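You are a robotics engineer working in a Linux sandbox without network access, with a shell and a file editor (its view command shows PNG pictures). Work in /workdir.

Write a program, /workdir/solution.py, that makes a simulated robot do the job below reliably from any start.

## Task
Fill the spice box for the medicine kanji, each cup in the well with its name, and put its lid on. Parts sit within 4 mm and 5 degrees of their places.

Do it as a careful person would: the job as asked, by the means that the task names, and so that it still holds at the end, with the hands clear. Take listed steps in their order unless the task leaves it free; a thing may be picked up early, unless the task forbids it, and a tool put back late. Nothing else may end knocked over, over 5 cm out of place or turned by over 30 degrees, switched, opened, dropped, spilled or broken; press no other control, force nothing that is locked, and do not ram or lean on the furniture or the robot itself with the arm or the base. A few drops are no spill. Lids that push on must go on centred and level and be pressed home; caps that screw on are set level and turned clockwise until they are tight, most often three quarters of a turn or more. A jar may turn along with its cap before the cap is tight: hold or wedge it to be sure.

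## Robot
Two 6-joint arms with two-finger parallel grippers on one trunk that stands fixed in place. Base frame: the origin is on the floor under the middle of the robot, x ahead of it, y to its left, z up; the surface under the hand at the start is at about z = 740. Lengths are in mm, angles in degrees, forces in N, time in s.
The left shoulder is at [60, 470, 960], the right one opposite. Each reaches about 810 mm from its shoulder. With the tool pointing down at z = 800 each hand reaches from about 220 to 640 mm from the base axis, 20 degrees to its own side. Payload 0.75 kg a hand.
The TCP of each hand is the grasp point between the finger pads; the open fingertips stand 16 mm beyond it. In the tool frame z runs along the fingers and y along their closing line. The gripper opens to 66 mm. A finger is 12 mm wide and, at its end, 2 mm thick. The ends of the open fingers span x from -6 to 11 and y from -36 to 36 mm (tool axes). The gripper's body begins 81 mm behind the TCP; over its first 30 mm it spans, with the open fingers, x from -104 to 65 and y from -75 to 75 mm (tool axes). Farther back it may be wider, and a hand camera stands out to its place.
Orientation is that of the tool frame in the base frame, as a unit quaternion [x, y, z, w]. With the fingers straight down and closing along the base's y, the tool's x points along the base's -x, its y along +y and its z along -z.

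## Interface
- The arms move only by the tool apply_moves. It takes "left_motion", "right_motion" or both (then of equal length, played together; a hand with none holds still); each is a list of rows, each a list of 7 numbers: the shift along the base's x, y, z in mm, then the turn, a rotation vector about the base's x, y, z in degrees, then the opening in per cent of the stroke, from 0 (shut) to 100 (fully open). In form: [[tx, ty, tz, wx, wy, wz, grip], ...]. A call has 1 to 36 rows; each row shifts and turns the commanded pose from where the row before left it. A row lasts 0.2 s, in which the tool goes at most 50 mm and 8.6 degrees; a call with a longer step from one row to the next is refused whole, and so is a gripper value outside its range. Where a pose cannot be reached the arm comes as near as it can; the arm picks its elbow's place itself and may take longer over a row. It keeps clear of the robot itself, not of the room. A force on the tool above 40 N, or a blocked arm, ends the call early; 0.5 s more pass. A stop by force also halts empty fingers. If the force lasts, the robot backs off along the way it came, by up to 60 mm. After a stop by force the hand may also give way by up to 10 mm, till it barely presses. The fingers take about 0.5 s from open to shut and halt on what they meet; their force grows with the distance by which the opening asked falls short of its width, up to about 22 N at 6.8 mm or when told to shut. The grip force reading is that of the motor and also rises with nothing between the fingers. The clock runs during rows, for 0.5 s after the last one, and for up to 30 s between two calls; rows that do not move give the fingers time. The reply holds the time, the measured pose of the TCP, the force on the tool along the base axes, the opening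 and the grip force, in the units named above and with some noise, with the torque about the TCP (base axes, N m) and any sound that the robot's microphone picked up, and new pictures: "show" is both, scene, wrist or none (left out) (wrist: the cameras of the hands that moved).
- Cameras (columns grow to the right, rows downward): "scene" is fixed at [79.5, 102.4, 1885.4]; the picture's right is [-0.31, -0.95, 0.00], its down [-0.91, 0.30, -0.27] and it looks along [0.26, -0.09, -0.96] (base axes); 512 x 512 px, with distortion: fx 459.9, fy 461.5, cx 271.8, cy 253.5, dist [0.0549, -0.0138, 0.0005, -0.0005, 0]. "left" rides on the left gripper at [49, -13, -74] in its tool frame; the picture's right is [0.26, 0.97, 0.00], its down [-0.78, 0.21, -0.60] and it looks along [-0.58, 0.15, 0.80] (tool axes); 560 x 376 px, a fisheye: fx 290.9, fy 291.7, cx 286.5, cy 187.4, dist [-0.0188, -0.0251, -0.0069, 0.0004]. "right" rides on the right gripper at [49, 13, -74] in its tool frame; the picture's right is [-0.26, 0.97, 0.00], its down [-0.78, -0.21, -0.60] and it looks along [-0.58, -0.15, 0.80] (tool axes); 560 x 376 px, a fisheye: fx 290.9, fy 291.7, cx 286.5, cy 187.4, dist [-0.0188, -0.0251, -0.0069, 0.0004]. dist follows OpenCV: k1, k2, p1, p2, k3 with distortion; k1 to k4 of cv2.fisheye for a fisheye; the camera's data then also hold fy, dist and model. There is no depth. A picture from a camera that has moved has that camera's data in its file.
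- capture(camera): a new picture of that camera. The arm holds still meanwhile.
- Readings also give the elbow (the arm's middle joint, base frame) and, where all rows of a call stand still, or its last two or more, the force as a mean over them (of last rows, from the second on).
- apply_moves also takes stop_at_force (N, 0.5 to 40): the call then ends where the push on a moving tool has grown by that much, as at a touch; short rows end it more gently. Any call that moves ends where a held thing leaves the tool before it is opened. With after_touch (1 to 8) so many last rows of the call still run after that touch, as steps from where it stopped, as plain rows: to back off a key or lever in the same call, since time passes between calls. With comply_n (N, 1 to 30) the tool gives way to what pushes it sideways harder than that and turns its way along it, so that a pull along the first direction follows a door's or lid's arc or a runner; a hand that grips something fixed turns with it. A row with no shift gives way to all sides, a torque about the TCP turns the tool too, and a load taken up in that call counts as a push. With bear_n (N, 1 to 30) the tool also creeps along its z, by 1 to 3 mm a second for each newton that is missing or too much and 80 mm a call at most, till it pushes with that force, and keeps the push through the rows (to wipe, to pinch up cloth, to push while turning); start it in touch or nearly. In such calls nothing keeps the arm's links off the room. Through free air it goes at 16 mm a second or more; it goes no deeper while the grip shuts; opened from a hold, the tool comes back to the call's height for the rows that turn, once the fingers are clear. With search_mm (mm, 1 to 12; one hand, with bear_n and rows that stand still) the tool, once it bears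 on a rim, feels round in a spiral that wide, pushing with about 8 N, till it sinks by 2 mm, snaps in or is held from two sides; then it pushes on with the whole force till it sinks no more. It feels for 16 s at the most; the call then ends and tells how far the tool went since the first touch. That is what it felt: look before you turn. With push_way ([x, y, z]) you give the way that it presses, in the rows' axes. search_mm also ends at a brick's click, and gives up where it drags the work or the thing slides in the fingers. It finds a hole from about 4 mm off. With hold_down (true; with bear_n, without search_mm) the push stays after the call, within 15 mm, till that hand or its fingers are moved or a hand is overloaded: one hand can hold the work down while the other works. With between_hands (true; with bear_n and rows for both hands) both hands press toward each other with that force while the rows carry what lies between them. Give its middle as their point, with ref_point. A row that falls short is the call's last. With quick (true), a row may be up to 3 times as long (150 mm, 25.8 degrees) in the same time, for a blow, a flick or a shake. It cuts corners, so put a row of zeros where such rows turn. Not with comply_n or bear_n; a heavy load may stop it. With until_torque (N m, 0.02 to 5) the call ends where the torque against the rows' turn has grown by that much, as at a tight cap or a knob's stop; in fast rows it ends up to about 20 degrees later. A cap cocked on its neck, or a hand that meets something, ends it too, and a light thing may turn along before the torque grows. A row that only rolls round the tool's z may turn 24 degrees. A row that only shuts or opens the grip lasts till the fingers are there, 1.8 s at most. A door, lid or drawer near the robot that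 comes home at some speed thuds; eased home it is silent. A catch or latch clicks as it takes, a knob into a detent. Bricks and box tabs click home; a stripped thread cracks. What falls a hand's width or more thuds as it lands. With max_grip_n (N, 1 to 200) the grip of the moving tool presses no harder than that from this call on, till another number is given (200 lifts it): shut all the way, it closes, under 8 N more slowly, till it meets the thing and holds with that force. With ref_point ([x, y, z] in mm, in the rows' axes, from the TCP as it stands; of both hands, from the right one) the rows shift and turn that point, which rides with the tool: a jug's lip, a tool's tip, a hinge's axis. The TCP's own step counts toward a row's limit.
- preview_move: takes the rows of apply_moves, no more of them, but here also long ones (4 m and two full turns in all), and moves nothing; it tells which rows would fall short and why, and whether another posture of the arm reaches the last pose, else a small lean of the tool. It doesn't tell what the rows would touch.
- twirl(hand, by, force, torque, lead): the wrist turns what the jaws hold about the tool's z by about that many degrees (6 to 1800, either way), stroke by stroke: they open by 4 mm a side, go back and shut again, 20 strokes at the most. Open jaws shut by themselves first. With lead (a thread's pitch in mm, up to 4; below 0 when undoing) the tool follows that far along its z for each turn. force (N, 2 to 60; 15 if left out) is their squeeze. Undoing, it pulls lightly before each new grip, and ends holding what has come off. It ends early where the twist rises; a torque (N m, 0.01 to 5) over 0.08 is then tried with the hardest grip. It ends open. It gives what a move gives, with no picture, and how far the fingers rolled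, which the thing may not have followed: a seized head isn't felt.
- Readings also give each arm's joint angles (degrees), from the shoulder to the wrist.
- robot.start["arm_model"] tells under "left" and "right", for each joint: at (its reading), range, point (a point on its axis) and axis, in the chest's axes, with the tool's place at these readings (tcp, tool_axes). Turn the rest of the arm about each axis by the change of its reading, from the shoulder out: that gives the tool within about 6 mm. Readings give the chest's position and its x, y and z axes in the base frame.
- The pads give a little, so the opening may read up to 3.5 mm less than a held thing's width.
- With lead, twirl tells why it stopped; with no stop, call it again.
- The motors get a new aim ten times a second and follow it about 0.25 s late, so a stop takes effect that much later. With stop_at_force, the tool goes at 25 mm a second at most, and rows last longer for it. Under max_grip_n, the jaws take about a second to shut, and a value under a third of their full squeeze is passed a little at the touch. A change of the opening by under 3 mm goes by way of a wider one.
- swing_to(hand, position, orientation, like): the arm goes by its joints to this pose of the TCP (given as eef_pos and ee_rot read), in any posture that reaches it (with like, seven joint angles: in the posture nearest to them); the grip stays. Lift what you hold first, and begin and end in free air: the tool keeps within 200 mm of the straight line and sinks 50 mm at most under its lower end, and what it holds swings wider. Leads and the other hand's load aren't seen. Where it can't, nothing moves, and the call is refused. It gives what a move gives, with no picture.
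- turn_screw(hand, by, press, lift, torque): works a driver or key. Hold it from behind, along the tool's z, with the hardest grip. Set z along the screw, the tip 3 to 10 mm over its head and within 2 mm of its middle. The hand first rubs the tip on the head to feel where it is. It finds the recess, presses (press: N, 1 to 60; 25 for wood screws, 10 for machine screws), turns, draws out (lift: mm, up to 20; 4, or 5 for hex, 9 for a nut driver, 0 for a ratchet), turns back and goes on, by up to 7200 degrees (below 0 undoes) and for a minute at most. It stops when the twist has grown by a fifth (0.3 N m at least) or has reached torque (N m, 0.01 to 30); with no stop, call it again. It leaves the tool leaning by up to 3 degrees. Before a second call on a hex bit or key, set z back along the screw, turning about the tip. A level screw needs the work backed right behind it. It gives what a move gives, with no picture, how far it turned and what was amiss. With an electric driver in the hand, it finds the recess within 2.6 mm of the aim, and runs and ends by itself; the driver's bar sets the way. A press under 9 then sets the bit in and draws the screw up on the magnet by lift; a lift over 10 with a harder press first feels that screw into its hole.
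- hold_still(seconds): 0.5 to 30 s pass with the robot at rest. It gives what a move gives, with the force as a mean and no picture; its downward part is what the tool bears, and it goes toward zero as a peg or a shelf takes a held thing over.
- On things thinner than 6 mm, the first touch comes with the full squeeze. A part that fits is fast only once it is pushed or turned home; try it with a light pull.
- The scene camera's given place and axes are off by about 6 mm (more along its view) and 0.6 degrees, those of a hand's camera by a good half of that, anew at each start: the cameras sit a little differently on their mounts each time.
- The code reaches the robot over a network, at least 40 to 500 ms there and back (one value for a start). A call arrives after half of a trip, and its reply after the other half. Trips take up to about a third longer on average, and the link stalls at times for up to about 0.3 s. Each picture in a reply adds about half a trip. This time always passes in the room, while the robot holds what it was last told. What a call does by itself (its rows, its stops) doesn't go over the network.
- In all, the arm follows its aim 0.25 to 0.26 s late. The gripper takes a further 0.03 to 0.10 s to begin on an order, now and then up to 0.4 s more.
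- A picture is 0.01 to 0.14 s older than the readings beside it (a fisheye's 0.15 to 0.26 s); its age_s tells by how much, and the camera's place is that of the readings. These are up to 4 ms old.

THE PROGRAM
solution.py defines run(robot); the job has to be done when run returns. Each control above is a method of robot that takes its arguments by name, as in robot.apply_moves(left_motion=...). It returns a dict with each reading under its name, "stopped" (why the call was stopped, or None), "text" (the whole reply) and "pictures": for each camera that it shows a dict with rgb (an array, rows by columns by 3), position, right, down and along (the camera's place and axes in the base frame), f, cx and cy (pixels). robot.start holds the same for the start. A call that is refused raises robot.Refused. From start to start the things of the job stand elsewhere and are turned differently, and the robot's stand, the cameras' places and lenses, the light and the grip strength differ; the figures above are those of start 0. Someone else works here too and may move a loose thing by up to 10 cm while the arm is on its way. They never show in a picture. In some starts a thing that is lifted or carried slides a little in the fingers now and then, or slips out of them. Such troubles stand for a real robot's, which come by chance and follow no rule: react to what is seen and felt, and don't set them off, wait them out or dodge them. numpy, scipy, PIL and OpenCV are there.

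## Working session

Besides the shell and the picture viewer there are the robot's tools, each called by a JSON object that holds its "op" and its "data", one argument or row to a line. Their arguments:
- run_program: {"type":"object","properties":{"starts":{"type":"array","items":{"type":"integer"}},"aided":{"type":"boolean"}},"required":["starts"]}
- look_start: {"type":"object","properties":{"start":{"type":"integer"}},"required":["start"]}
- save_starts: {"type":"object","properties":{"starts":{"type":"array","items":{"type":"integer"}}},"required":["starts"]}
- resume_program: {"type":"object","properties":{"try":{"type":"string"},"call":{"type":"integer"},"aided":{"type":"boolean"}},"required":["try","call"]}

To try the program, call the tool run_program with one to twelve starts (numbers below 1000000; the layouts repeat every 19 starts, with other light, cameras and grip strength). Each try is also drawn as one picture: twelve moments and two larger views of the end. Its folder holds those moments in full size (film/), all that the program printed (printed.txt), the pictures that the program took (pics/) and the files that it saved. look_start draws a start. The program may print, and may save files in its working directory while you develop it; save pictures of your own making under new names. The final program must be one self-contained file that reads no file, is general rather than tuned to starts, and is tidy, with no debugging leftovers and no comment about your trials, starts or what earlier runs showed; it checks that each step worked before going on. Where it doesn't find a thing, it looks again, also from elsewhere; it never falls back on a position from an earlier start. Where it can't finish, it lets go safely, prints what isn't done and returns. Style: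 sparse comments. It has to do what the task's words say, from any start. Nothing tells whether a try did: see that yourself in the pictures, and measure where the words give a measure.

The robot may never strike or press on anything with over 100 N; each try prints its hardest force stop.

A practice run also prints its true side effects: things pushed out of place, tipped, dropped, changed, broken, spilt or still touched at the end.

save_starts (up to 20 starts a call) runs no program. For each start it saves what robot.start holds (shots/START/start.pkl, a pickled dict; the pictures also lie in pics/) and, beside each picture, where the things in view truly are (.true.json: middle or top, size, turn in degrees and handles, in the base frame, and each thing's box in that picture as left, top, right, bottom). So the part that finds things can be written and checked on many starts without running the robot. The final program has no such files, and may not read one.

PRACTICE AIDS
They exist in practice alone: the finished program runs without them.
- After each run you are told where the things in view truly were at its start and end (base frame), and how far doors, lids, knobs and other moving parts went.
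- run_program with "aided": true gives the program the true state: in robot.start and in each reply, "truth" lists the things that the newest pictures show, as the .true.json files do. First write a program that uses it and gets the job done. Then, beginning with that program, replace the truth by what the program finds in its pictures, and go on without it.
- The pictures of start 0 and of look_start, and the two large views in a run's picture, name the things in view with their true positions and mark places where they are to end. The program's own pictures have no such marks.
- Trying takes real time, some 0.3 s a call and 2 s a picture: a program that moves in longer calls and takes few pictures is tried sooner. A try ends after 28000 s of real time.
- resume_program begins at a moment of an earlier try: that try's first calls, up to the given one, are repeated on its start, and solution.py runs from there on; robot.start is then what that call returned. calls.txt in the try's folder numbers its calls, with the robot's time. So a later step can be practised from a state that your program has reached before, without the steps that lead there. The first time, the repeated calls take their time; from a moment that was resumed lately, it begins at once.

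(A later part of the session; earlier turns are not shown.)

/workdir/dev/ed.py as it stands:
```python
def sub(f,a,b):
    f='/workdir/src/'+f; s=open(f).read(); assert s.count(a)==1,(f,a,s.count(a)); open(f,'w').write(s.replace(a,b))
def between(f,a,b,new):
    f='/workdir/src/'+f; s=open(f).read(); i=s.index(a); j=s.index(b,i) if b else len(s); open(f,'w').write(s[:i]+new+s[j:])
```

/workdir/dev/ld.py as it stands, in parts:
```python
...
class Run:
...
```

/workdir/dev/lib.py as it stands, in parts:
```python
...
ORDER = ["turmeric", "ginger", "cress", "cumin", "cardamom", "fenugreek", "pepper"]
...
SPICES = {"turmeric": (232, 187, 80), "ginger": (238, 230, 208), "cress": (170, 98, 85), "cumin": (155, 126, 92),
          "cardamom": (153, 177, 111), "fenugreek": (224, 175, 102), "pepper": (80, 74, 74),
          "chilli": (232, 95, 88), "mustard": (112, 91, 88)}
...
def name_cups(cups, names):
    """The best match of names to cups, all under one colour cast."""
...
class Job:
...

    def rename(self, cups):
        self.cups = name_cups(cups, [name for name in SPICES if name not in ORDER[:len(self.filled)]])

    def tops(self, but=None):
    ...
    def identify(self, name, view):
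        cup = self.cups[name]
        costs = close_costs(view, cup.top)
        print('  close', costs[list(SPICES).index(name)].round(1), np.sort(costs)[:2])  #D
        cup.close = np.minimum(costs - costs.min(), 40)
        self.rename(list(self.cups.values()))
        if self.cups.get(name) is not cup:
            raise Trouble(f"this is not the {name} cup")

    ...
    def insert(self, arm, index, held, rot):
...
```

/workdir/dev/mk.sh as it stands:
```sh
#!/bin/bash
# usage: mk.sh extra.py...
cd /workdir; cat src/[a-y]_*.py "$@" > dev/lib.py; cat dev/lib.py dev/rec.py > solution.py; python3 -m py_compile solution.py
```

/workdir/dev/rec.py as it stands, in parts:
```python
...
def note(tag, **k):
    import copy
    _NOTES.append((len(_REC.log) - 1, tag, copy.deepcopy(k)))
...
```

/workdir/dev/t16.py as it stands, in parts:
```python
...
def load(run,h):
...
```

```bash
cd /workdir; cat dev/ed.py; cat dev/sum.sh; cat dev/stats.py | head -60; cat dev/u40.py; cat dev/rec.py
```

```text
def sub(f,a,b):
    f='/workdir/src/'+f; s=open(f).read(); assert s.count(a)==1,(f,a,s.count(a)); open(f,'w').write(s.replace(a,b))
def between(f,a,b,new):
    f='/workdir/src/'+f; s=open(f).read(); i=s.index(a); j=s.index(b,i) if b else len(s); open(f,'w').write(s[:i]+new+s[j:])
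#!/bin/bash
cd /workdir; for f in runs/$1_*/out.txt; do echo "$(dirname $f | cut -d_ -f2): $(grep -v '^ \|^cal\|^box\|^cups\|^[a-z]*$' $f | cut -c1-70 | tr '\n' '|') again $(grep -c '  again' $f) met $(grep -c '  met' $f) wig $(grep -c '  wiggled' $f) stray $(grep -c '  stray \[' $f)"; done
import sys,re,glob,numpy as np
np.set_printoptions(precision=1,suppress=True,linewidth=200)
L=[l for p in sys.argv[1:] for f in glob.glob(f'runs/{p}*/out.txt') for l in open(f)]
for key in ('cup q','grasp','width','held q','box q','entry','depth','wiggled','bottom','seated q','set down','lid found q','lid q','down','pressed'):
    rows={}
    for l in L:
        if l.strip().startswith(key+' '):
            v=[float(x) for x in re.findall(r'-?\d+\.?\d*',l.replace('float64',''))]; rows.setdefault(len(v),[]).append(v)
    for n,r in rows.items():
        r=np.array(r); r[:,0]*=100 if key.endswith(' q') else 1
        print(key,len(r)); print('   mean',r.mean(0),' sd',r.std(0)); print('   min',r.min(0),' max',r.max(0))
from u39 import *
X=np.c_[F[:,0]-F[:,1],F[:,2]-F[:,1],F[:,1],np.maximum(F[:,5],0.3)]
def expect(T,green):
    e=np.maximum(green+T[...,0]-5.5,0)
    return np.stack([T[...,0]-e,T[...,1]*(1-1.6*e),T[...,2]+0*e,T[...,3]+0*e],-1)
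T=np.zeros((9,4))
for n in range(9):
    S=X[N==n]; T[n]=least_squares(lambda t:(S-expect(t,S[:,2])).ravel(),np.median(S,0),loss='soft_l1',f_scale=0.1).x
    print(list(SPICES)[n],T[n],(S-expect(T[n],S[:,2])).std(0))
T=T.round(2); print(T.tolist())
C=np.array([(((x-expect(T,x[2]))/[0.06,0.07,0.3,0.2])**2).sum(1) for x in X])
own=C[np.arange(len(N)),N]; C2=C.copy(); C2[np.arange(len(N)),N]=1e9; m=C2.min(1)-own
print(np.percentile(own,[50,90,99,100]))
for i in m.argsort()[:14]: print(D[i]['d'][5:],D[i]['name'],list(SPICES)[C2[i].argmin()],round(own[i],1),round(m[i],1),X[i])


class _Rec:
    def __init__(s, robot):
        s._r = robot; s.start = robot.start; s.Refused = robot.Refused; s.log = [('start', {}, robot.start)]
    def __getattr__(s, n):
        f = getattr(s._r, n)
        def g(**k):
            r = f(**k); s.log.append((n, k, r)); return r
        return g
_run = run
_NOTES = []
def note(tag, **k):
    import copy
    _NOTES.append((len(_REC.log) - 1, tag, copy.deepcopy(k)))
def run(robot):
    import pickle, sys, traceback
    global _REC
    _REC = _Rec(robot); out = sys.stdout; sys.stdout = open('out.txt', 'w')
    try: _run(_REC)
    except Exception: traceback.print_exc(file=out); traceback.print_exc(file=sys.stdout)
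    finally:
        sys.stdout.close(); sys.stdout = out
        pickle.dump((_REC.log, _NOTES), open('log.pkl', 'wb'))
        print(open('out.txt').read().strip().split('\n')[-1][:60])
```

```bash
cd /workdir; cat dev/u39.py; python3 - <<'E'
import sys; sys.path.insert(0,'dev')
from ed import *
between('a_head.py','# Close up:','CASTS =','''# Close up: log of red and of blue over green, log of green, log of the grain.
CLOSE_UP = np.array([[0.3, -0.94, 5.19, 0.7], [0.09, -0.12, 5.46, 0.33], [0.58, -0.14, 4.49, 1.09],
                     [0.21, -0.32, 4.89, 1.41], [-0.13, -0.49, 5.12, 2.45], [0.33, -0.63, 4.95, 1.6],
                     [0.09, -0.01, 4.16, 2.32], [1.02, -0.07, 4.43, 0.42], [0.22, -0.02, 4.42, 1.56]])
''')
between('b_view.py','    light = np.log(pixels[..., 1] + 10)',None,'''    light = np.log(pixels[..., 2] + 10)
    grain = np.median(abs(cv2.GaussianBlur(light, (0, 0), 1) - cv2.GaussianBlur(light, (0, 0), 4))[inside])
    seen = [red - green, blue - green, green, max(np.log(100 * grain + 0.4), 0.3)]
    note('close', seen=seen)  #D
    # Bright colours pale where the red channel clips.
    wanted, clipped = CLOSE_UP.copy(), np.maximum(green + CLOSE_UP[:, 0] - 5.5, 0)
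    wanted[:, 0] -= clipped
    wanted[:, 1] *= 1 - 1.6 * clipped
    return (((seen - wanted) / [0.06, 0.07, 0.3, 0.2]) ** 2).sum(1)
''')
E
cat dev/u38.py
```

```text
import sys; sys.path.insert(0,'/workdir/dev')
from ld import *
D=pickle.load(open('dev/close.pkl','rb')); inside=norm(level_grid(-8*UP,16,0.5)[...,:2])<12
def feats(px):
    c=np.log(np.median(px[inside],0)+1); l=np.log(px+10)
    g=np.median(abs(cv2.GaussianBlur(l,(0,0),1)-cv2.GaussianBlur(l,(0,0),4))[inside],0)
    return np.r_[c,np.log(100*g+0.4)]
F=np.array([feats(e['px']) for e in D]); N=np.array([list(SPICES).index(e['name']) for e in D])
if __name__=='__main__':
    cols=[(0,200,255),(200,200,200),(80,80,200),(60,110,160),(60,200,60),(0,130,255),(255,80,80),(0,0,255),(255,0,255)]
    ims=[]
    for y,lo,hi,t in ((F[:,0]-F[:,1],-0.3,1.2,'r-g'),(F[:,2]-F[:,1],-1.1,0.2,'b-g'),(F[:,4],-1,3,'grain g'),(F[:,5],-1,3,'grain b')):
        im=np.zeros((400,560,3),np.uint8)
        for x,v,n in zip(F[:,1],y,N): cv2.circle(im,(int((x-3.6)/2*550),int(395-(v-lo)/(hi-lo)*390)),2,cols[n],-1)
        cv2.putText(im,f'{t} {lo}..{hi} vs log g 3.6..5.6',(5,14),0,0.45,(255,255,255)); cv2.rectangle(im,(0,0),(559,399),(90,90,90)); ims.append(im)
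    mont(ims,'v/a.png',2)
    for n,name in enumerate(SPICES):
        S=F[N==n]; S=np.c_[S[:,0]-S[:,1],S[:,2]-S[:,1],S[:,1],S[:,4:]]; print(name,len(S),np.median(S,0),S.std(0))
import sys,glob,os; sys.path.insert(0,'/workdir/dev')
from ld import *
out=pickle.load(open('dev/close.pkl','rb')) if os.path.exists('dev/close.pkl') else []
done={e['d'] for e in out}
for d in sorted(glob.glob('runs/0*_*')):
    if d in done or d<'runs/012' or not os.path.exists(d+'/log.pkl'): continue
    r=Run(d)
    if len(r.cal)<2: continue
    last=None
    for i,k in r.tagged('cup'):
        first=not(last and last[1]==k['name'] and i-last[0]==2); last=(i,k['name'])
        pos=k['fit'][0]
        if k['fit'][2]<0.7 or not first: continue
        v=r.view(i,k['arm']); T=[t for t in r.truth(i).values() if t['name'].endswith(' cup') and t['name'][:-4] in SPICES]
        name=min(T,key=lambda t:norm((np.array(t['centre'])-pos)[:2]))['name'][:-4] if T else k['name']
        patch=level_grid(-8*UP,16,0.5)
        out.append(dict(d=d,i=i,arm=k['arm'],name=name,px=sample(v.rgb,v.project(patch+pos))))
        # other cups near by, for chilli and mustard
        for t in T:
            if t['name'][:-4] in('chilli','mustard') and not t.get('tilt'):
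                me=[u for u in T if u['name']==name+' cup'][0]; p=np.array(t['centre'])-me['centre']+pos
                if norm(p-v.pos)<185 and v.sees(circle(p,CUP_R)[:,:3]).all() and (v.pos-p)[2]/norm(p-v.pos)>0.6:
                    f=search_cup(v,p,6)
                    if f.quality>0.7: out.append(dict(d=d,i=i,arm=k['arm'],name=t['name'][:-4],px=sample(v.rgb,v.project(patch+f.pos))))
    del r
pickle.dump(out,open('dev/close.pkl','wb')); print(len(out))
```

```bash
cd /workdir; python3 - <<'E'
import sys; sys.path.insert(0,'dev')
from ed import *
sub('e_job.py','''    def rename(self, cups):
        self.cups = name_cups(cups, [name for name in SPICES if name not in ORDER[:len(self.filled)]])
''','''    def names_left(self):
        return [name for name in SPICES if name not in ORDER[:len(self.filled)]]

    def rename(self, cups):
        self.cups = name_cups(cups, self.names_left())
''')
sub('e_job.py','''        cup.close = np.minimum(costs - costs.min(), 40)
''','''        costs = np.clip(costs - min(costs[list(SPICES).index(other)] for other in self.names_left()), 0, 40)
        cup.close = (cup.close + costs) / 2 if cup.close.any() else costs
''')
E
bash dev/mk.sh; cp dev/lib.py dev/lib023.py; df -h /workdir | tail -1; du -sh runs
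```

```text
/dev/vda        252G  5.4G   76G   7% /
3.6G	runs
```

{"op": "run_program", "data": {
  "starts": [27,39,42,43,44,45],
  "aided": true
}}

```text
start 27: the program ran to its end; ended at 504 s after 291 calls; force stops 0; side effects: none; picture: runs/023_start27/film.png
truly, at the start (base frame, mm): spice box middle [431.0, -176.0, 760.0], turned 92.0 degrees; turmeric cup middle [397.0, 42.0, 767.0], turned -93.0 degrees; cumin cup middle [292.0, 212.0, 767.0], turned -9.0 degrees; cress cup middle [605.0, 151.0, 763.0], turned -67.0 degrees; ginger cup middle [298.0, 43.0, 767.0], turned 40.0 degrees; pepper cup middle [419.0, 296.0, 763.0], turned 160.0 degrees; fenugreek cup middle [486.0, 128.0, 767.0], turned -115.0 degrees; cardamom cup middle [363.0, 212.0, 767.0], turned -102.0 degrees; spice box lid middle [458.0, -516.0, 775.0], turned -108.0 degrees; chilli cup middle [397.0, 127.0, 767.0], turned -100.0 degrees; mustard cup middle [312.0, 127.0, 767.0], turned -93.0 degrees; cream tray middle [397.0, 127.0, 745.0], turned -90.0 degrees; leaflet middle [677.0, -139.0, 873.0], turned -93.0 degrees; paste cup middle [697.0, 165.0, 776.0], turned -90.0 degrees
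truly, at the end (base frame, mm): spice box middle [431.0, -176.0, 760.0], turned 92.0 degrees; turmeric cup middle [431.0, -177.0, 776.0], turned -108.0 degrees; cumin cup middle [429.0, -108.0, 776.0], turned -71.0 degrees; cress cup middle [371.0, -144.0, 776.0], turned -130.0 degrees; ginger cup middle [373.0, -213.0, 776.0], turned 15.0 degrees; pepper cup middle [433.0, -245.0, 776.0], turned 87.0 degrees; cardamom cup middle [488.0, -140.0, 776.0], turned -164.0 degrees; spice box lid middle [431.0, -175.0, 806.0], turned -63.0 degrees; mustard cup middle [312.0, 127.0, 767.0], turned -93.0 degrees; chilli cup middle [397.0, 127.0, 767.0], turned -100.0 degrees; cream tray middle [397.0, 127.0, 745.0], turned -90.0 degrees
The box is filled and its lid is on.

start 39: the program ran to its end; ended at 402 s after 204 calls; force stops 0; side effects: none; picture: runs/023_start39/film.png
truly, at the start (base frame, mm): spice box middle [417.0, -83.0, 760.0], turned -100.0 degrees; turmeric cup middle [397.0, 115.0, 767.0], turned -93.0 degrees; cumin cup middle [366.0, 290.0, 767.0], turned 142.0 degrees; cress cup middle [482.0, 200.0, 767.0], turned -79.0 degrees; ginger cup middle [312.0, 115.0, 767.0], turned -86.0 degrees; pepper cup middle [501.0, 383.0, 763.0], turned 121.0 degrees; fenugreek cup middle [581.0, 219.0, 763.0], turned 172.0 degrees; cardamom cup middle [624.0, 337.0, 763.0], turned -115.0 degrees; spice box lid middle [386.0, -376.0, 775.0], turned -141.0 degrees; chilli cup middle [397.0, 200.0, 767.0], turned -100.0 degrees; mustard cup middle [312.0, 200.0, 767.0], turned -93.0 degrees; cream tray middle [397.0, 200.0, 745.0], turned -90.0 degrees; paste cup middle [697.0, 215.0, 776.0], turned -90.0 degrees; leaflet middle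 [670.0, -98.0, 873.0], turned -90.0 degrees
truly, at the end (base frame, mm): spice box middle [417.0, -83.0, 760.0], turned -100.0 degrees; turmeric cup middle [417.0, -83.0, 776.0], turned -78.0 degrees; cress cup middle [469.0, -128.0, 776.0], turned -146.0 degrees; ginger cup middle [481.0, -59.0, 776.0], turned -108.0 degrees; pepper cup middle [428.0, -17.0, 776.0], turned 90.0 degrees; fenugreek cup middle [365.0, -39.0, 776.0], turned 138.0 degrees; cardamom cup middle [352.0, -106.0, 776.0], turned -139.0 degrees; spice box lid middle [417.0, -84.0, 806.0], turned -111.0 degrees; mustard cup middle [312.0, 200.0, 767.0], turned -93.0 degrees; chilli cup middle [397.0, 200.0, 767.0], turned -100.0 degrees; cream tray middle [397.0, 200.0, 745.0], turned -90.0 degrees
The box is filled and its lid is on.

start 42: the program ran to its end; ended at 415 s after 245 calls; force stops 1, the hardest at 40 N; side effects: none; picture: runs/023_start42/film.png
truly, at the start (base frame, mm): spice box middle [393.0, -64.0, 760.0], turned -80.0 degrees; turmeric cup middle [394.0, 150.0, 767.0], turned -90.0 degrees; cumin cup middle [382.0, 442.0, 763.0], turned -59.0 degrees; cress cup middle [390.0, 317.0, 767.0], turned -53.0 degrees; ginger cup middle [290.0, 474.0, 763.0], turned -107.0 degrees; pepper cup middle [292.0, 310.0, 767.0], turned 134.0 degrees; fenugreek cup middle [609.0, 335.0, 763.0], turned 131.0 degrees; cardamom cup middle [631.0, 472.0, 763.0], turned -159.0 degrees; spice box lid middle [420.0, -378.0, 775.0], turned 107.0 degrees; chilli cup middle [390.0, 235.0, 767.0], turned -97.0 degrees; cream tray middle [390.0, 235.0, 745.0], turned -87.0 degrees; mustard cup middle [305.0, 231.0, 767.0], turned -90.0 degrees; paste cup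 middle [697.0, 265.0, 776.0], turned -90.0 degrees; leaflet middle [682.0, -11.0, 873.0], turned -90.0 degrees; small cooker middle [782.0, 375.0, 794.0], turned -90.0 degrees
truly, at the end (base frame, mm): spice box middle [393.0, -64.0, 760.0], turned -80.0 degrees; turmeric cup middle [393.0, -64.0, 776.0], turned -105.0 degrees; cumin cup middle [404.0, -131.0, 776.0], turned -103.0 degrees; cress cup middle [456.0, -88.0, 776.0], turned -115.0 degrees; ginger cup middle [445.0, -19.0, 776.0], turned 175.0 degrees; pepper cup middle [381.0, 4.0, 776.0], turned 68.0 degrees; fenugreek cup middle [328.0, -41.0, 776.0], turned 82.0 degrees; spice box lid middle [393.0, -62.0, 806.0], turned 146.0 degrees; mustard cup middle [305.0, 231.0, 767.0], turned -90.0 degrees; chilli cup middle [390.0, 235.0, 767.0], turned -97.0 degrees; cream tray middle [390.0, 235.0, 745.0], turned -87.0 degrees
The box is filled and its lid is on.

start 43: the program ran to its end; ended at 400 s after 231 calls; force stops 0; side effects: none; picture: runs/023_start43/film.png
truly, at the start (base frame, mm): spice box middle [468.0, -37.0, 760.0], turned -92.0 degrees; turmeric cup middle [431.0, 154.0, 767.0], turned -97.0 degrees; cumin cup middle [357.0, 329.0, 767.0], turned -104.0 degrees; cress cup middle [664.0, 482.0, 763.0], turned 155.0 degrees; ginger cup middle [444.0, 310.0, 767.0], turned 106.0 degrees; pepper cup middle [382.0, 452.0, 763.0], turned 7.0 degrees; fenugreek cup middle [640.0, 306.0, 763.0], turned 133.0 degrees; cardamom cup middle [526.0, 309.0, 767.0], turned -114.0 degrees; spice box lid middle [441.0, -323.0, 775.0], turned -66.0 degrees; mustard cup middle [352.0, 244.0, 767.0], turned -97.0 degrees; chilli cup middle [437.0, 238.0, 767.0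], turned -104.0 degrees; cream tray middle [437.0, 238.0, 745.0], turned -94.0 degrees; leaflet middle [730.0, -22.0, 873.0], turned -87.0 degrees
truly, at the end (base frame, mm): spice box middle [467.0, -36.0, 760.0], turned -91.0 degrees; turmeric cup middle [466.0, -35.0, 776.0], turned -107.0 degrees; cress cup middle [525.0, -70.0, 776.0], turned 65.0 degrees; ginger cup middle [526.0, -3.0, 776.0], turned 119.0 degrees; pepper cup middle [467.0, 33.0, 776.0], turned 14.0 degrees; fenugreek cup middle [408.0, 0.0, 776.0], turned 96.0 degrees; cardamom cup middle [406.0, -68.0, 776.0], turned -132.0 degrees; spice box lid middle [468.0, -36.0, 806.0], turned -40.0 degrees; mustard cup middle [352.0, 244.0, 767.0], turned -97.0 degrees; chilli cup middle [437.0, 238.0, 767.0], turned -104.0 degrees; cream tray middle [437.0, 238.0, 745.0], turned -94.0 degrees
The box is filled and its lid is on.

start 44: the program ran to its end; ended at 363 s after 213 calls; force stops 0; side effects: none; picture: runs/023_start44/film.png
truly, at the start (base frame, mm): spice box middle [427.0, -8.0, 760.0], turned -98.0 degrees; turmeric cup middle [384.0, 196.0, 767.0], turned -96.0 degrees; cumin cup middle [307.0, 369.0, 767.0], turned -103.0 degrees; cress cup middle [481.0, 483.0, 763.0], turned -146.0 degrees; ginger cup middle [278.0, 213.0, 767.0], turned -31.0 degrees; pepper cup middle [383.0, 531.0, 763.0], turned 24.0 degrees; fenugreek cup middle [453.0, 356.0, 767.0], turned -175.0 degrees; cardamom cup middle [615.0, 336.0, 763.0], turned 25.0 degrees; spice box lid middle [480.0, -323.0, 775.0], turned 180.0 degrees; chilli cup middle [388.0, 280.0, 767.0], turned -103.0 degrees; mustard cup middle [303.0, 284.0, 767.0], turned -96.0 degrees; cream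 tray middle [388.0, 280.0, 745.0], turned -93.0 degrees; leaflet middle [687.0, 15.0, 873.0], turned -90.0 degrees; paste cup middle [697.0, 315.0, 776.0], turned -90.0 degrees
truly, at the end (base frame, mm): spice box middle [427.0, -9.0, 760.0], turned -98.0 degrees; turmeric cup middle [427.0, -8.0, 776.0], turned -108.0 degrees; cress cup middle [480.0, -52.0, 776.0], turned 106.0 degrees; ginger cup middle [489.0, 17.0, 776.0], turned -2.0 degrees; pepper cup middle [436.0, 59.0, 776.0], turned 2.0 degrees; fenugreek cup middle [373.0, 34.0, 776.0], turned 147.0 degrees; cardamom cup middle [363.0, -34.0, 776.0], turned -4.0 degrees; spice box lid middle [427.0, -8.0, 806.0], turned -148.0 degrees; mustard cup middle [302.0, 285.0, 767.0], turned -96.0 degrees; chilli cup middle [387.0, 281.0, 767.0], turned -103.0 degrees; cream tray middle [387.0, 281.0, 745.0], turned -93.0 degrees; paste cup middle [697.0, 314.0, 776.0], turned -90.0 degrees
The box is filled and its lid is on.

start 45: the program ran to its end; ended at 550 s after 281 calls; force stops 0; side effects: none; picture: runs/023_start45/film.png
truly, at the start (base frame, mm): spice box middle [471.0, -152.0, 760.0], turned -92.0 degrees; turmeric cup middle [518.0, 366.0, 763.0], turned 178.0 degrees; cumin cup middle [356.0, 217.0, 767.0], turned 117.0 degrees; cress cup middle [327.0, 359.0, 763.0], turned -144.0 degrees; ginger cup middle [337.0, 50.0, 767.0], turned -164.0 degrees; pepper cup middle [506.0, 185.0, 767.0], turned -17.0 degrees; fenugreek cup middle [485.0, 38.0, 767.0], turned 116.0 degrees; cardamom cup middle [432.0, 211.0, 767.0], turned -75.0 degrees; spice box lid middle [517.0, -507.0, 775.0], turned 20.0 degrees; mustard cup middle [352.0, 121.0, 767.0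], turned -89.0 degrees; chilli cup middle [437.0, 126.0, 767.0], turned -96.0 degrees; cream tray middle [437.0, 126.0, 745.0], turned -86.0 degrees; leaflet middle [739.0, -128.0, 873.0], turned -88.0 degrees
truly, at the end (base frame, mm): spice box middle [471.0, -152.0, 760.0], turned -92.0 degrees; cumin cup middle [470.0, -220.0, 776.0], turned 69.0 degrees; pepper cup middle [473.0, -83.0, 776.0], turned -75.0 degrees; fenugreek cup middle [413.0, -116.0, 776.0], turned 90.0 degrees; cardamom cup middle [410.0, -184.0, 776.0], turned -144.0 degrees; spice box lid middle [471.0, -153.0, 806.0], turned 62.0 degrees; mustard cup middle [352.0, 121.0, 767.0], turned -89.0 degrees; chilli cup middle [437.0, 126.0, 767.0], turned -96.0 degrees; cream tray middle [437.0, 126.0, 745.0], turned -86.0 degrees
The box is filled and its lid is on.
```

```bash
cd /workdir; bash dev/sum.sh 023; echo; grep -n -B12 -A14 'arm stopped\|arm .*force\|the left arm\|the right arm' runs/023_start42/out.txt | cut -c1-200 | head -80
```

```text
start27: the turmeric cup is not where it was|the hand did not get round the cress cup|The box is filled and its lid is on.| again 2 met 0 wig 0 stray 1
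start39: The box is filled and its lid is on.| again 2 met 0 wig 1 stray 0
start42: the lid does not go down on the box|the right arm stopped in row 6 (right hand): the force on the tool pas|The box is filled and its lid is on.| again 2 met 1 wig 1 stray 0
start43: The box is filled and its lid is on.| again 3 met 0 wig 2 stray 0
start44: the cardamom cup is not where it was|The box is filled and its lid is on.| again 1 met 0 wig 1 stray 0
start45: the turmeric cup is not where it was|the right arm stopped in row 9 (right hand): the held thing left the t|The box is filled and its lid is on.| again 1 met 0 wig 0 stray 0

163-  lid q 0.88 [ 419.6 -377.8  738.3] [  28.  -314.3  -41.5] [-0.2  0.2 -0. ]
164-  lid q 0.88 [ 419.5 -377.9  737.8] [  27.9 -314.4  -42. ] [-0.  -0.1  0. ]
165-  box q 0.85 [ 0.8 -1.4 -0.9] [ 0.1 -0.1 -0.1] [0.2 0.2 0.4]
166-  lid q 0.76 [ 420.3 -378.4  737. ] [  27.9 -313.6  -41.9] [ 0.1 -0.4  0. ]
167-  lid grasp [-0.6 -0.6 -0. ] 5
168-  lid width 26.7 [-1.6 -0.3 -0.9]
169-  lid entry [0.3 0.9 5.4]
170-  lid down [-0.3  2.7  1.3] [-5.6, -5.4, 17.0]
171-  lid pressed [-0.5  2.7  1.3] [-2.5, -3.8, 4.7]
172-the lid does not go down on the box
173-  met [ 3.1 -1.1  7.2] [-3.6, -2.8, 18.5]
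174-  lid entry [ 3.1 -1.1 10.2]
175:the right arm stopped in row 6 (right hand): the force on the tool passed its limit at 40 N (the readings are from after the stop); the commanded pose is now the measured one
176-  lid entry [-0.6  0.5  2.8]
177-  lid q 0.85 [ 418.7 -383.3  739. ] [  26.3 -318.5  -39.9] [0.1 0.6 0. ]
178-  lid q 0.90 [ 419.6 -383.3  737.7] [  27.1 -318.5  -41.3] [ 0.  -0.2  0. ]
179-  box q 0.85 [-0.2  0.2 -0.1] [ 0.2  0.1 -0.1] [0.2 0.2 0.4]
180-  lid q 0.81 [ 420.  -383.5  737.1] [  27.8 -318.9  -41.8] [-0.5  0.4 -0. ]
181-  lid grasp [-0.3  0.1 -0.1] 5
182-  lid width 26.8 [-0.2  0.  -0.3]
183-  lid entry [-0.6 -0.7  4.1]
184-  lid down [ 1.5  2.3 -7.4] [0.6, 0.6, 1.9]
185-  lid pressed [  0.9   3.3 -10.5] [-0.8, -2.1, 10.8]
186-  lid q 0.78 [392.8 -62.5 767.4] [  0.7   2.1 -11.4] [-0.1 -0.2  0. ]
187-  lid q 0.68 [391.5 -61.8 768.8] [ -0.7   2.8 -10.1] [-1.6 -1.8  0. ]
188-  lid sits [ 0.7  2.1 -2.6] 0.2
189-The box is filled and its lid is on.
```

```bash
cd /workdir; cat dev/ld.py; python3 - <<'E'
import sys; sys.path.insert(0,'dev')
from ld import *
np.set_printoptions(precision=1,suppress=True,linewidth=200)
log,notes=pickle.load(open('runs/023_start42/log.pkl','rb'))
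for i,(n,k,r) in enumerate(log):
    if i>=200:
        rows=k.get('right_motion')
        T=[t for t in r.get('truth',[]) if 'lid' in t['name']]
        print(i,round(r['t'],1),len(rows) if rows else None,np.array(r['right_eef_pos']),np.array(r['right_contact_force']),r['right_width'],{a:b for a,b in k.items() if 'motion' not in a and b!='none'},(r['stopped'] or '')[:30],r.get('sound',''),[(t['centre'],t.get('tilt')) for t in T])
E
```

```text
import sys; sys.path.insert(0,'/workdir/dev')
from lib import *; from mont import mont; import pickle,types,time
np.set_printoptions(precision=2,suppress=True,linewidth=200)
def bgr(v):
    im=v.rgb if hasattr(v,'rgb') else v['rgb']
    return np.ascontiguousarray(im[...,::-1]).astype(np.uint8)
def flip(im): return np.ascontiguousarray(im[::-1,::-1])
def draw(im,v,P,col=(0,255,0),s=1):
    for u in v.project(P[:,:3]): cv2.circle(im,tuple(np.round(((u+0.5)*s-0.5)*16).astype(int).tolist()),10,col,-1,cv2.LINE_AA,4)
class Run:
    def __init__(s,d):
        s.log,s.notes=pickle.load(open(d+'/log.pkl','rb')); s.arms={}; s.cal={}
        for h in('left','right'):
            a=Arm(types.SimpleNamespace(start=s.log[0][2]),h); a.drive=lambda *x,**k:True; s.arms[h]=a
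        for i,tag,k in s.notes:
            if tag=='calibrated':
                a=s.arms[k['arm']]; a.offsets,a.mount_shift,a.mount_rot=k['offsets'].copy(),k['mount_shift'],k['mount_rot']; s.cal[k['arm']]=k
    def truth(s,i):
        T={}
        for n,k,r in s.log[:i+1]:
            if isinstance(r,dict): T.update({t['name']:t for t in r.get('truth',[])})
        return T
    def untwist(s):
        b=np.array(s.truth(3)['spice box']['centre'])
        for h,k in s.cal.items():
            a=s.arms[h]; d=a.bearing(b)-a.bearing(k['box']); a.offsets[0]+=d*a.axes[0][2]
            k['box']=turn(UP*d)@(k['box']-a.shoulder)+a.shoulder; k['yaw']+=d
    def view(s,i,h=None):
        r=s.log[i][2]; h=h or [c for c in r['pictures'] if c!='scene'][0]; return s.arms[h].view(s.shot(i,h))
    def shot(s,i,h):
        r=s.log[i][2]; a=s.arms[h]; a.read(r); return Shot(r['pictures'][h],a.joints,a.width)
    def tagged(s,tag): return [(i,k) for i,t,k in s.notes if t==tag]
import lib
lib.note=lambda *a,**k:None
200 335.3 4 [ 440.7 -380.1  857. ] [ 0.5 -0.2  1.9] 65.9 {'show': 'wrist'}   [([420.0, -378.0, 775.0], 0), ([782.0, -433.0, 765.0], 0)]
201 336.9 4 [ 432.1 -378.9  829.1] [ 0.8 -0.8  2.6] 65.9 {}   [([420.0, -378.0, 775.0], 0), ([782.0, -433.0, 765.0], 0)]
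202 338.1 3 [ 427.  -377.4  812.5] [ 1.5 -0.1  2.8] 65.9 {}   [([420.0, -378.0, 775.0], 0), ([782.0, -433.0, 765.0], 0)]
203 339.2 3 [ 423.2 -377.5  800.5] [ 1.4 -0.5  2.5] 65.9 {}   [([420.0, -378.0, 775.0], 0), ([782.0, -433.0, 765.0], 0)]
204 340.6 2 [ 422.2 -377.2  799.6] [-0.2 -1.8  3. ] 26.7 {}   [([420.0, -378.0, 775.0], 0), ([782.0, -433.0, 765.0], 0)]
205 345.2 20 [402.7 -61.9 869.1] [ 1.7  0.5 -1.4] 29.1 {}   [([401.0, -64.0, 836.0], 4)]
206 346.4 3 [399.6 -64.9 855.1] [ 0.9  0.9 -0.6] 29.1 {}   [([398.0, -67.0, 822.0], 4)]
207 347.3 2 [394.6 -62.7 846.9] [ 1.7  1.8 -1.3] 29.1 {}   [([393.0, -65.0, 814.0], 4)]
208 348.3 2 [393.5 -61.5 844. ] [1.  2.5 0.7] 29.0 {}   [([392.0, -64.0, 811.0], 2)]
209 350.3 7 [392.9 -59.7 839.9] [-5.6 -5.4 17. ] 29.0 {}   [([392.0, -62.0, 806.0], 0)]
210 352.0 6 [392.7 -59.7 839.9] [-2.5 -3.8  4.7] 29.0 {'bear_n': 10, 'push_way': [0, 0, -1]}   [([392.0, -62.0, 806.0], 0)]
211 357.0 22 [ 432.1 -379.1  838.5] [ 1.3  0.1 -1.5] 29.0 {}   [([429.0, -380.0, 804.0], 0), ([782.0, -433.0, 765.0], 0)]
212 358.2 3 [ 426.3 -378.1  821.1] [ 0.9 -0.2 -1.1] 29.0 {}   [([424.0, -379.0, 786.0], 1), ([782.0, -433.0, 765.0], 0)]
213 359.2 2 [ 424.1 -377.9  810.9] [ 1.3 -1.7  0.8] 29.0 {}   [([421.0, -378.0, 776.0], 0), ([782.0, -433.0, 765.0], 0)]
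214 360.1 2 [ 424.6 -377.8  809.8] [-3.6 -2.8 18.5] 29.0 {}   [([421.0, -378.0, 775.0], 0), ([782.0, -433.0, 765.0], 0)]
215 361.9 6 [ 426.9 -377.   798.2] [-2.6  0.   4.7] 26.1 {} stopped in row 6 (right hand):  [([421.0, -378.0, 775.0], 0), ([782.0, -433.0, 765.0], 0)]
216 364.7 11 [ 437.1 -380.3  840.3] [ 1.  -0.5 -1.8] 26.1 {}   [([432.0, -382.0, 818.0], 1), ([782.0, -433.0, 765.0], 0)]
217 365.9 3 [ 428.5 -379.1  821.7] [-0.2 -0.8 -0.8] 26.1 {}   [([423.0, -380.0, 799.0], 1), ([782.0, -433.0, 765.0], 0)]
218 367.1 3 [ 425.  -377.2  811.1] [ 0.3 -1.3 -0.7] 26.1 {}   [([419.0, -378.0, 789.0], 2), ([782.0, -433.0, 765.0], 0)]
219 368.0 2 [ 420.9 -376.2  802.4] [ 0.5 -0.4 -1.3] 26.1 {}   [([415.0, -378.0, 780.0], 1), ([782.0, -433.0, 765.0], 0)]
220 369.4 4 [ 421.9 -375.6  797.6] [-4.  -0.8 16.6] 26.1 {}   [([416.0, -377.0, 775.0], 0), ([782.0, -433.0, 765.0], 0)]
221 370.6 2 [ 423.3 -371.9  797.1] [-3.2  1.3 10.3] 65.8 {}   [([420.0, -383.0, 775.0], 0), ([782.0, -433.0, 765.0], 0)]
222 372.1 5 [ 423.2 -375.7  841.9] [-0.1  0.7 -4.8] 65.9 {}   [([419.0, -383.0, 775.0], 0), ([782.0, -433.0, 765.0], 0)]
223 373.1 2 [ 423.4 -375.7  842.2] [-1.1  0.8 -3.2] 65.9 {}   [([419.0, -383.0, 775.0], 0), ([782.0, -433.0, 765.0], 0)]
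224 374.1 2 [ 423.1 -375.4  865.8] [-0.4 -0.1 -3. ] 65.9 {}   [([419.0, -383.0, 775.0], 0), ([782.0, -433.0, 765.0], 0)]
225 376.1 7 [ 371.1 -397.2  994.3] [-1.1  0.8 -4. ] 65.9 {'show': 'wrist'}   [([419.0, -383.0, 775.0], 0)]
226 379.2 5 [ 379.4 -405.3  905.7] [2.2 0.3 2.6] 65.9 {'show': 'wrist'}   [([419.0, -383.0, 775.0], 0), ([782.0, -433.0, 765.0], 0)]
227 382.0 10 [ 369.3 -116.8  905.2] [-4.3 -6.4 -0.4] 65.9 {'show': 'wrist'}   [([419.0, -383.0, 775.0], 0)]
228 384.3 8 [ 451.1 -385.5  895.7] [1.6 0.1 2.1] 65.9 {}   [([419.0, -383.0, 775.0], 0), ([782.0, -433.0, 765.0], 0)]
229 385.0 1 [ 447.7 -386.4  879.1] [1.  0.4 3. ] 65.9 {}   [([419.0, -383.0, 775.0], 0), ([782.0, -433.0, 765.0], 0)]
230 386.4 4 [ 440.5 -386.1  857.4] [0.9 1.1 2.6] 65.9 {'show': 'wrist'}   [([419.0, -383.0, 775.0], 0), ([782.0, -433.0, 765.0], 0)]
231 387.9 4 [ 432.1 -384.6  829.5] [ 1.1 -1.   1.6] 65.9 {}   [([419.0, -383.0, 775.0], 0), ([782.0, -433.0, 765.0], 0)]
232 389.1 3 [ 426.7 -382.7  812.5] [ 2.2 -0.7  2.2] 65.9 {}   [([419.0, -383.0, 775.0], 0), ([782.0, -433.0, 765.0], 0)]
233 390.3 3 [ 423.3 -381.9  800.4] [ 2.  -0.4  2.2] 65.9 {}   [([419.0, -383.0, 775.0], 0), ([782.0, -433.0, 765.0], 0)]
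234 391.5 2 [ 423.4 -382.   800.2] [ 1.3 -1.2  6.1] 26.8 {}   [([419.0, -382.0, 775.0], 0), ([782.0, -433.0, 765.0], 0)]
235 396.1 20 [403.1 -62.8 868.8] [-1.9 -1.8 -2. ] 26.7 {}   [([401.0, -66.0, 846.0], 3)]
236 397.2 3 [398.8 -63.5 852.6] [ 2.   2.7 -2.5] 26.7 {}   [([396.0, -67.0, 830.0], 3)]
237 398.2 2 [395.2 -62.4 844.4] [ 3.1  3.2 -3.2] 26.7 {}   [([393.0, -66.0, 821.0], 3)]
238 399.2 2 [393.1 -62.  843.2] [ 0.6 -0.9 -2.6] 26.7 {}   [([391.0, -65.0, 821.0], 3)]
239 401.1 7 [395.2 -59.1 831.8] [0.6 0.6 1.9] 26.7 {}   [([393.0, -63.0, 809.0], 1)]
240 402.9 6 [394.6 -58.1 828.7] [-0.8 -2.1 10.8] 26.9 {'bear_n': 10, 'push_way': [0, 0, -1]}   [([393.0, -62.0, 806.0], 0)]
241 404.1 2 [393.7 -55.8 826.9] [-0.5  1.5  7.4] 65.8 {}   [([393.0, -62.0, 806.0], 0)]
242 405.7 5 [392.9 -55.9 870.7] [-0.2 -0.6 -3.7] 65.9 {}   [([393.0, -62.0, 806.0], 0)]
243 407.8 8 [320.9 -90.1 923.6] [ 3.2  6.  -0.5] 65.9 {'show': 'wrist'}   [([393.0, -62.0, 806.0], 0)]
244 411.5 14 [ 406.  -140.9  919.4] [-5.  -3.1  0. ] 65.9 {'show': 'wrist'}   [([393.0, -62.0, 806.0], 0)]
245 414.6 12 [ 323.3 -375.2  987.4] [ 4.6  1.5 -0.1] 65.9 {}   [([393.0, -62.0, 806.0], 0)]
```

View /workdir/runs/023_start42/film.png

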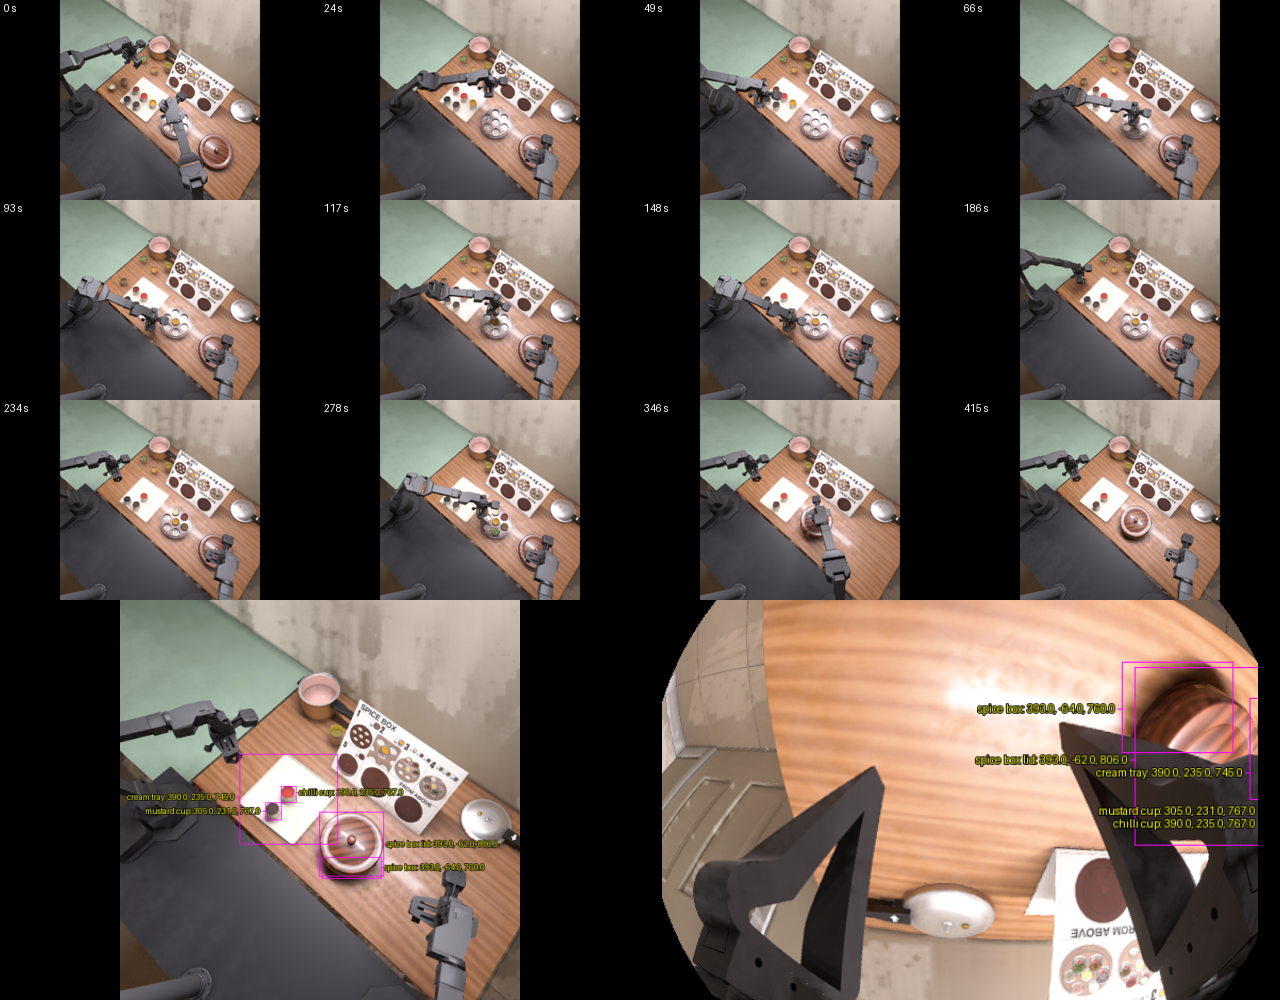

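```bash
cd /workdir; for f in runs/01[2-9]_*/out.txt runs/02*_*/out.txt; do grep -h 'lid down\|lid pressed' $f | tr '\n' ' ' | cut -c1-170 | sed "s|^|$(dirname $f | cut -c6-) |"; done | sed 's/  */ /g'; grep -n -B3 -A22 'held thing left' runs/023_start45/out.txt | cut -c1-160; grep -n -B8 -A8 'did not get round' runs/023_start27/out.txt | cut -c1-160
```

```text
015_start0 lid down [ 0.6 0.8 -9. ] [-2.0, -2.2, 12.3] lid pressed [ 0.5 0.8 -9. ] [-1.7, -1.5, 6.2] lid down [ 1.3 4.5 -9.1] [-0.9, 0.1, 10.7] lid pressed [ 1.2 4.6 -9.
016_start0 lid down [2.7 8. 6.2] [-8.4, -4.0, 36.2] lid pressed [-0.1 4.4 7.1] [0.6, 4.6, 9.4] lid down [ 1.8 1.5 -6.6] [-2.3, -3.2, 12.0] lid pressed [ 1.8 1.6 -6.6] [
017_start17 lid down [-5.9 -7.6 -5. ] [10.1, 9.1, 5.0] lid pressed [-5.5 -7.3 -5. ] [2.3, 2.2, 6.1] lid down [-6.3 -6.5 -5.3] [11.4, 13.2, 0.2] lid pressed [-6. -6.4 -5.4] [
017_start18 lid down [ 0.6 2.1 -5.8] [1.4, 1.3, -1.1] lid pressed [ 1.5 3.5 -10.1] [0.1, -0.2, 9.8] 
017_start19 lid down [ 0.9 -0.5 -7.5] [-7.6, -8.0, 14.2] lid pressed [ 0.8 -0.5 -7.5] [-5.0, -5.1, 8.4] 
017_start20 lid down [ 0.8 1. -8.5] [1.5, 1.3, 0.3] lid pressed [ 1.5 1.6 -10.3] [0.9, 0.0, 10.0] 
017_start21 lid down [-0.9 0.7 -5. ] [0.9, 0.9, 0.3] lid pressed [-0.1 1.8 -7.3] [-2.9, -2.2, 9.1] 
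017_start22 lid down [-0.3 0.8 -6.3] [0.8, -1.0, 0.2] lid pressed [ 0.4 1.9 -8.1] [-2.9, -3.7, 8.8] 
018_start24 lid down [ 0.6 0.6 -6.7] [-0.1, -0.3, 0.1] lid pressed [ 1.7 1.8 -9. ] [-3.5, -4.4, 11.9] 
018_start25 lid down [-0.2 1.3 -6.9] [0.1, 0.6, -0.5] lid pressed [ 0.4 1.9 -7.9] [1.6, -1.1, 10.5] 
018_start26 lid down [ 0.5 1.1 -7.4] [-2.5, -2.5, 10.3] lid pressed [ 0.5 1.1 -7.4] [-2.2, -3.1, 7.8] 
018_start29 lid down [ 1.1 1.1 -5.3] [0.8, -0.1, -1.1] lid pressed [ 2.4 2.2 -8.6] [-3.7, -3.7, 8.9] 
018_start30 lid down [-0.7 0.7 -8.5] [0.1, -0.6, 0.3] lid pressed [ 0.2 1.8 -9.2] [-0.6, -2.1, 9.4] 
018_start31 lid down [ 0.1 1.8 -7.6] [-0.4, -0.6, 8.0] lid pressed [ 0.1 1.9 -7.6] [-1.8, -3.0, 7.7] 
021_start55 lid down [ 0.9 0.4 -7.6] [-0.8, -1.5, -1.0] lid pressed [ 1.5 2.1 -9.3] [-2.7, -3.2, 10.3] 
022_start23 lid down [ 0.4 1.7 -9.2] [-1.5, -0.5, 7.9] lid pressed [ 0.4 1.7 -9.2] [-2.9, -1.9, 9.6] 
022_start32 lid down [ 0.1 0.3 -9.8] [-1.3, -2.3, 9.6] lid pressed [ 0.1 0.3 -9.8] [-0.1, -1.0, 7.9] 
022_start33 lid down [ 0.9 1.5 -5.5] [-0.1, 0.6, -1.4] lid pressed [ 2. 1.9 -10. ] [0.0, -1.3, 11.7] 
022_start34 lid down [-0.4 1.6 -6.1] [-1.9, -2.8, 14.2] lid pressed [-0.5 1.6 -6.1] [-0.7, -1.0, 5.7] 
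022_start47 lid down [ 0.6 -0.4 -8.8] [-2.0, -3.7, 8.9] lid pressed [ 0.6 -0.4 -8.8] [-2.0, -3.4, 8.8] 
023_start27 lid down [-0.4 0.5 -7.7] [-3.1, -2.7, 13.8] lid pressed [-0.5 0.4 -7.6] [-2.5, -0.4, 6.5] 
023_start39 lid down [ 0.1 -0.2 -10.2] [3.1, 1.9, 5.6] lid pressed [ 0.2 -0.1 -10.2] [-0.3, -1.3, 9.7] 
023_start42 lid down [-0.3 2.7 1.3] [-5.6, -5.4, 17.0] lid pressed [-0.5 2.7 1.3] [-2.5, -3.8, 4.7] lid down [ 1.5 2.3 -7.4] [0.6, 0.6, 1.9] lid pressed [ 0.9 3.3 -10
023_start43 lid down [ 0.5 0.3 -8.9] [-4.5, -5.8, 5.1] lid pressed [ 0.8 0.5 -9. ] [-3.2, -4.5, 9.5] 
023_start44 lid down [ 0.8 -0.2 -6. ] [2.4, 0.2, -0.1] lid pressed [ 1.4 1.5 -8.7] [-4.2, -7.2, 9.1] 
023_start45 lid down [ 1. 0.4 -6.8] [-2.6, -3.5, 10.9] lid pressed [ 1. 0.4 -6.8] [1.1, 0.7, 7.8] 
56-  cup q 0.87 [-0.3 -0.2  0.3] 790.3 [ 0.1 -0.3 -0. ]
57-  grasp [ 0.4 -0.3 -0.5]
58-  width 47.8
59:the right arm stopped in row 9 (right hand): the held thing left the tool; the commanded pose is now the measured one
60-ginger
61-cups {'ginger': ([343.0, 44.0], 0.71), 'cress': ([329.0, 356.0], 0.85), 'cumin': ([360.0, 214.0], 0.74), 'cardamom': ([435.0, 207.0], 0.84), 'fenugreek': ([4
62-ginger
63-  plan right 12
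64-  cup q 0.81 [1.  3.1 2.5] 790.5 [ 0.2 -0.  -0. ]
65-  close 0.2 [ 0.2 16.7]
66-  cup q 0.84 [-0.4 -0.2  0.3] 790.9 [ 0.1 -0.2  0. ]
67-  again [-1.5 -2.6 -1.8]
68-  grasp [ 3.6 -0.1  2. ]
69-  width 47.6
70-  held q 0.85 [ 2.8 -0.4 -4.8] [-1.2 -0.4  0.1] [-0.4 -1.2  0.1] 47.6
71-  box q 0.78 [-0.2  0.9 -0.1] [-0.2 -0.2 -0.1] [0.3 0.4 0.7]
72-  held q 0.83 [ 2.5 -0.3 -4.7] [-0.3  0.2  0.1] [ 0.3  0.1 -0.1] 47.6
73-  box q 0.85 [-0.  -0.2  0.6] [-0.  -0.   0.1] [0.2 0.3 0.5]
74-  entry [ 0.3  0.1 -0.7] [ 0.  -0.  -0.1]
75-  depth [-0.6  0.2 -8.1] [1.1, 0.8, 1.9]
76-  bottom 21.4 [ -0.5   0.7 -21.8] [1.5, 0.1, 2.6]
77-  box q 0.71 [ 0.6 -0.5 -1. ] [0.2 0.1 0.1] [0.2 0.2 0.5]
78-  seated q 0.91 [-2.4  0.2 -0.5] [ 0.1 -0.1 -0. ]
79-cress
80-  relay [304. -66. 740.]
81-  plan left 8
65-  seated q 0.63 [ 1.4 -0.1  1.1] [ 0.3 -0.5  0. ]
66-cress
67-  relay [271. -78. 740.]
68-  plan left 12
69-  cup q 0.95 [ 2.7  0.3 -5.5] 782.5 [-0.4 -0.2  0. ]
70-  close 1.0 [ 1.  55.7]
71-  cup q 0.90 [ 0.1 -0.2  0.5] 783.0 [-0.4 -0.4 -0. ]
72-  grasp [ 2.3  0.4 10.6]
73:the hand did not get round the cress cup
74-cress
75-  relay [271. -78. 740.]
76-  plan left 12
77-  cup q 0.95 [-0.9  0.7 -1.1] 781.9 [-0.3 -0.1  0. ]
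78-  close 2.0 [ 2.  56.1]
79-  cup q 0.91 [ 1.1 -0.9  0.7] 782.6 [-0.3 -0.4 -0. ]
80-  grasp [-0.6 -0.6 -0.7]
81-  width 47.9
```

```bash
cd /workdir; cat dev/u30.py; python3 - <<'E'
import sys; sys.path.insert(0,'dev')
from ld import *
r=Run('runs/023_start27')
print([(i,t) for i,t,k in r.notes if t=='trouble'])
i=[i for i,t,k in r.notes if t=='trouble'][1]
for j in range(i-6,i+12):
    n,k,x=r.log[j]; rows=k.get('left_motion')
    T=[t for t in x.get('truth',[]) if 'cress' in t['name']]
    print(j,len(rows),np.sum(rows,0)[:6].round(1),np.array(x['left_eef_pos']),np.array(x['left_contact_force']),np.array(x['left_joint angles']),[(t['centre'],t.get('tilt')) for t in T])
E
```

```text
import sys; sys.path.insert(0,'/workdir/dev')
from ld import *
r=Run(sys.argv[1]); a=r.arms[sys.argv[2]]
for i in range(int(sys.argv[3]),int(sys.argv[4])):
    n,k,rep=r.log[i]; a.read(rep)
    rows=k.get(a.name+'_motion')
    if rows is None: continue
    txt=[l for l in rep['text'].split('\n') if not l.split(':')[0].strip().replace('left_','').replace('right_','') in ('t','eef_pos','ee_rot','contact_force','torque','width','finger_force','joint angles','elbow','chest position','chest axes')]
    print(i,len(rows),np.sum(rows,0)[:3],'pos',a.pos,'spare %.0f'%a.spare_reach(a.pos,a.rot),a.joints,rep[a.name+'_contact_force'],[t[:150] for t in txt if 'picture' not in t])
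[(23, 'trouble'), (104, 'trouble')]Traceback (most recent call last):
  File "<stdin>", line 9, in <module>
TypeError: object of type 'NoneType' has no len()
```

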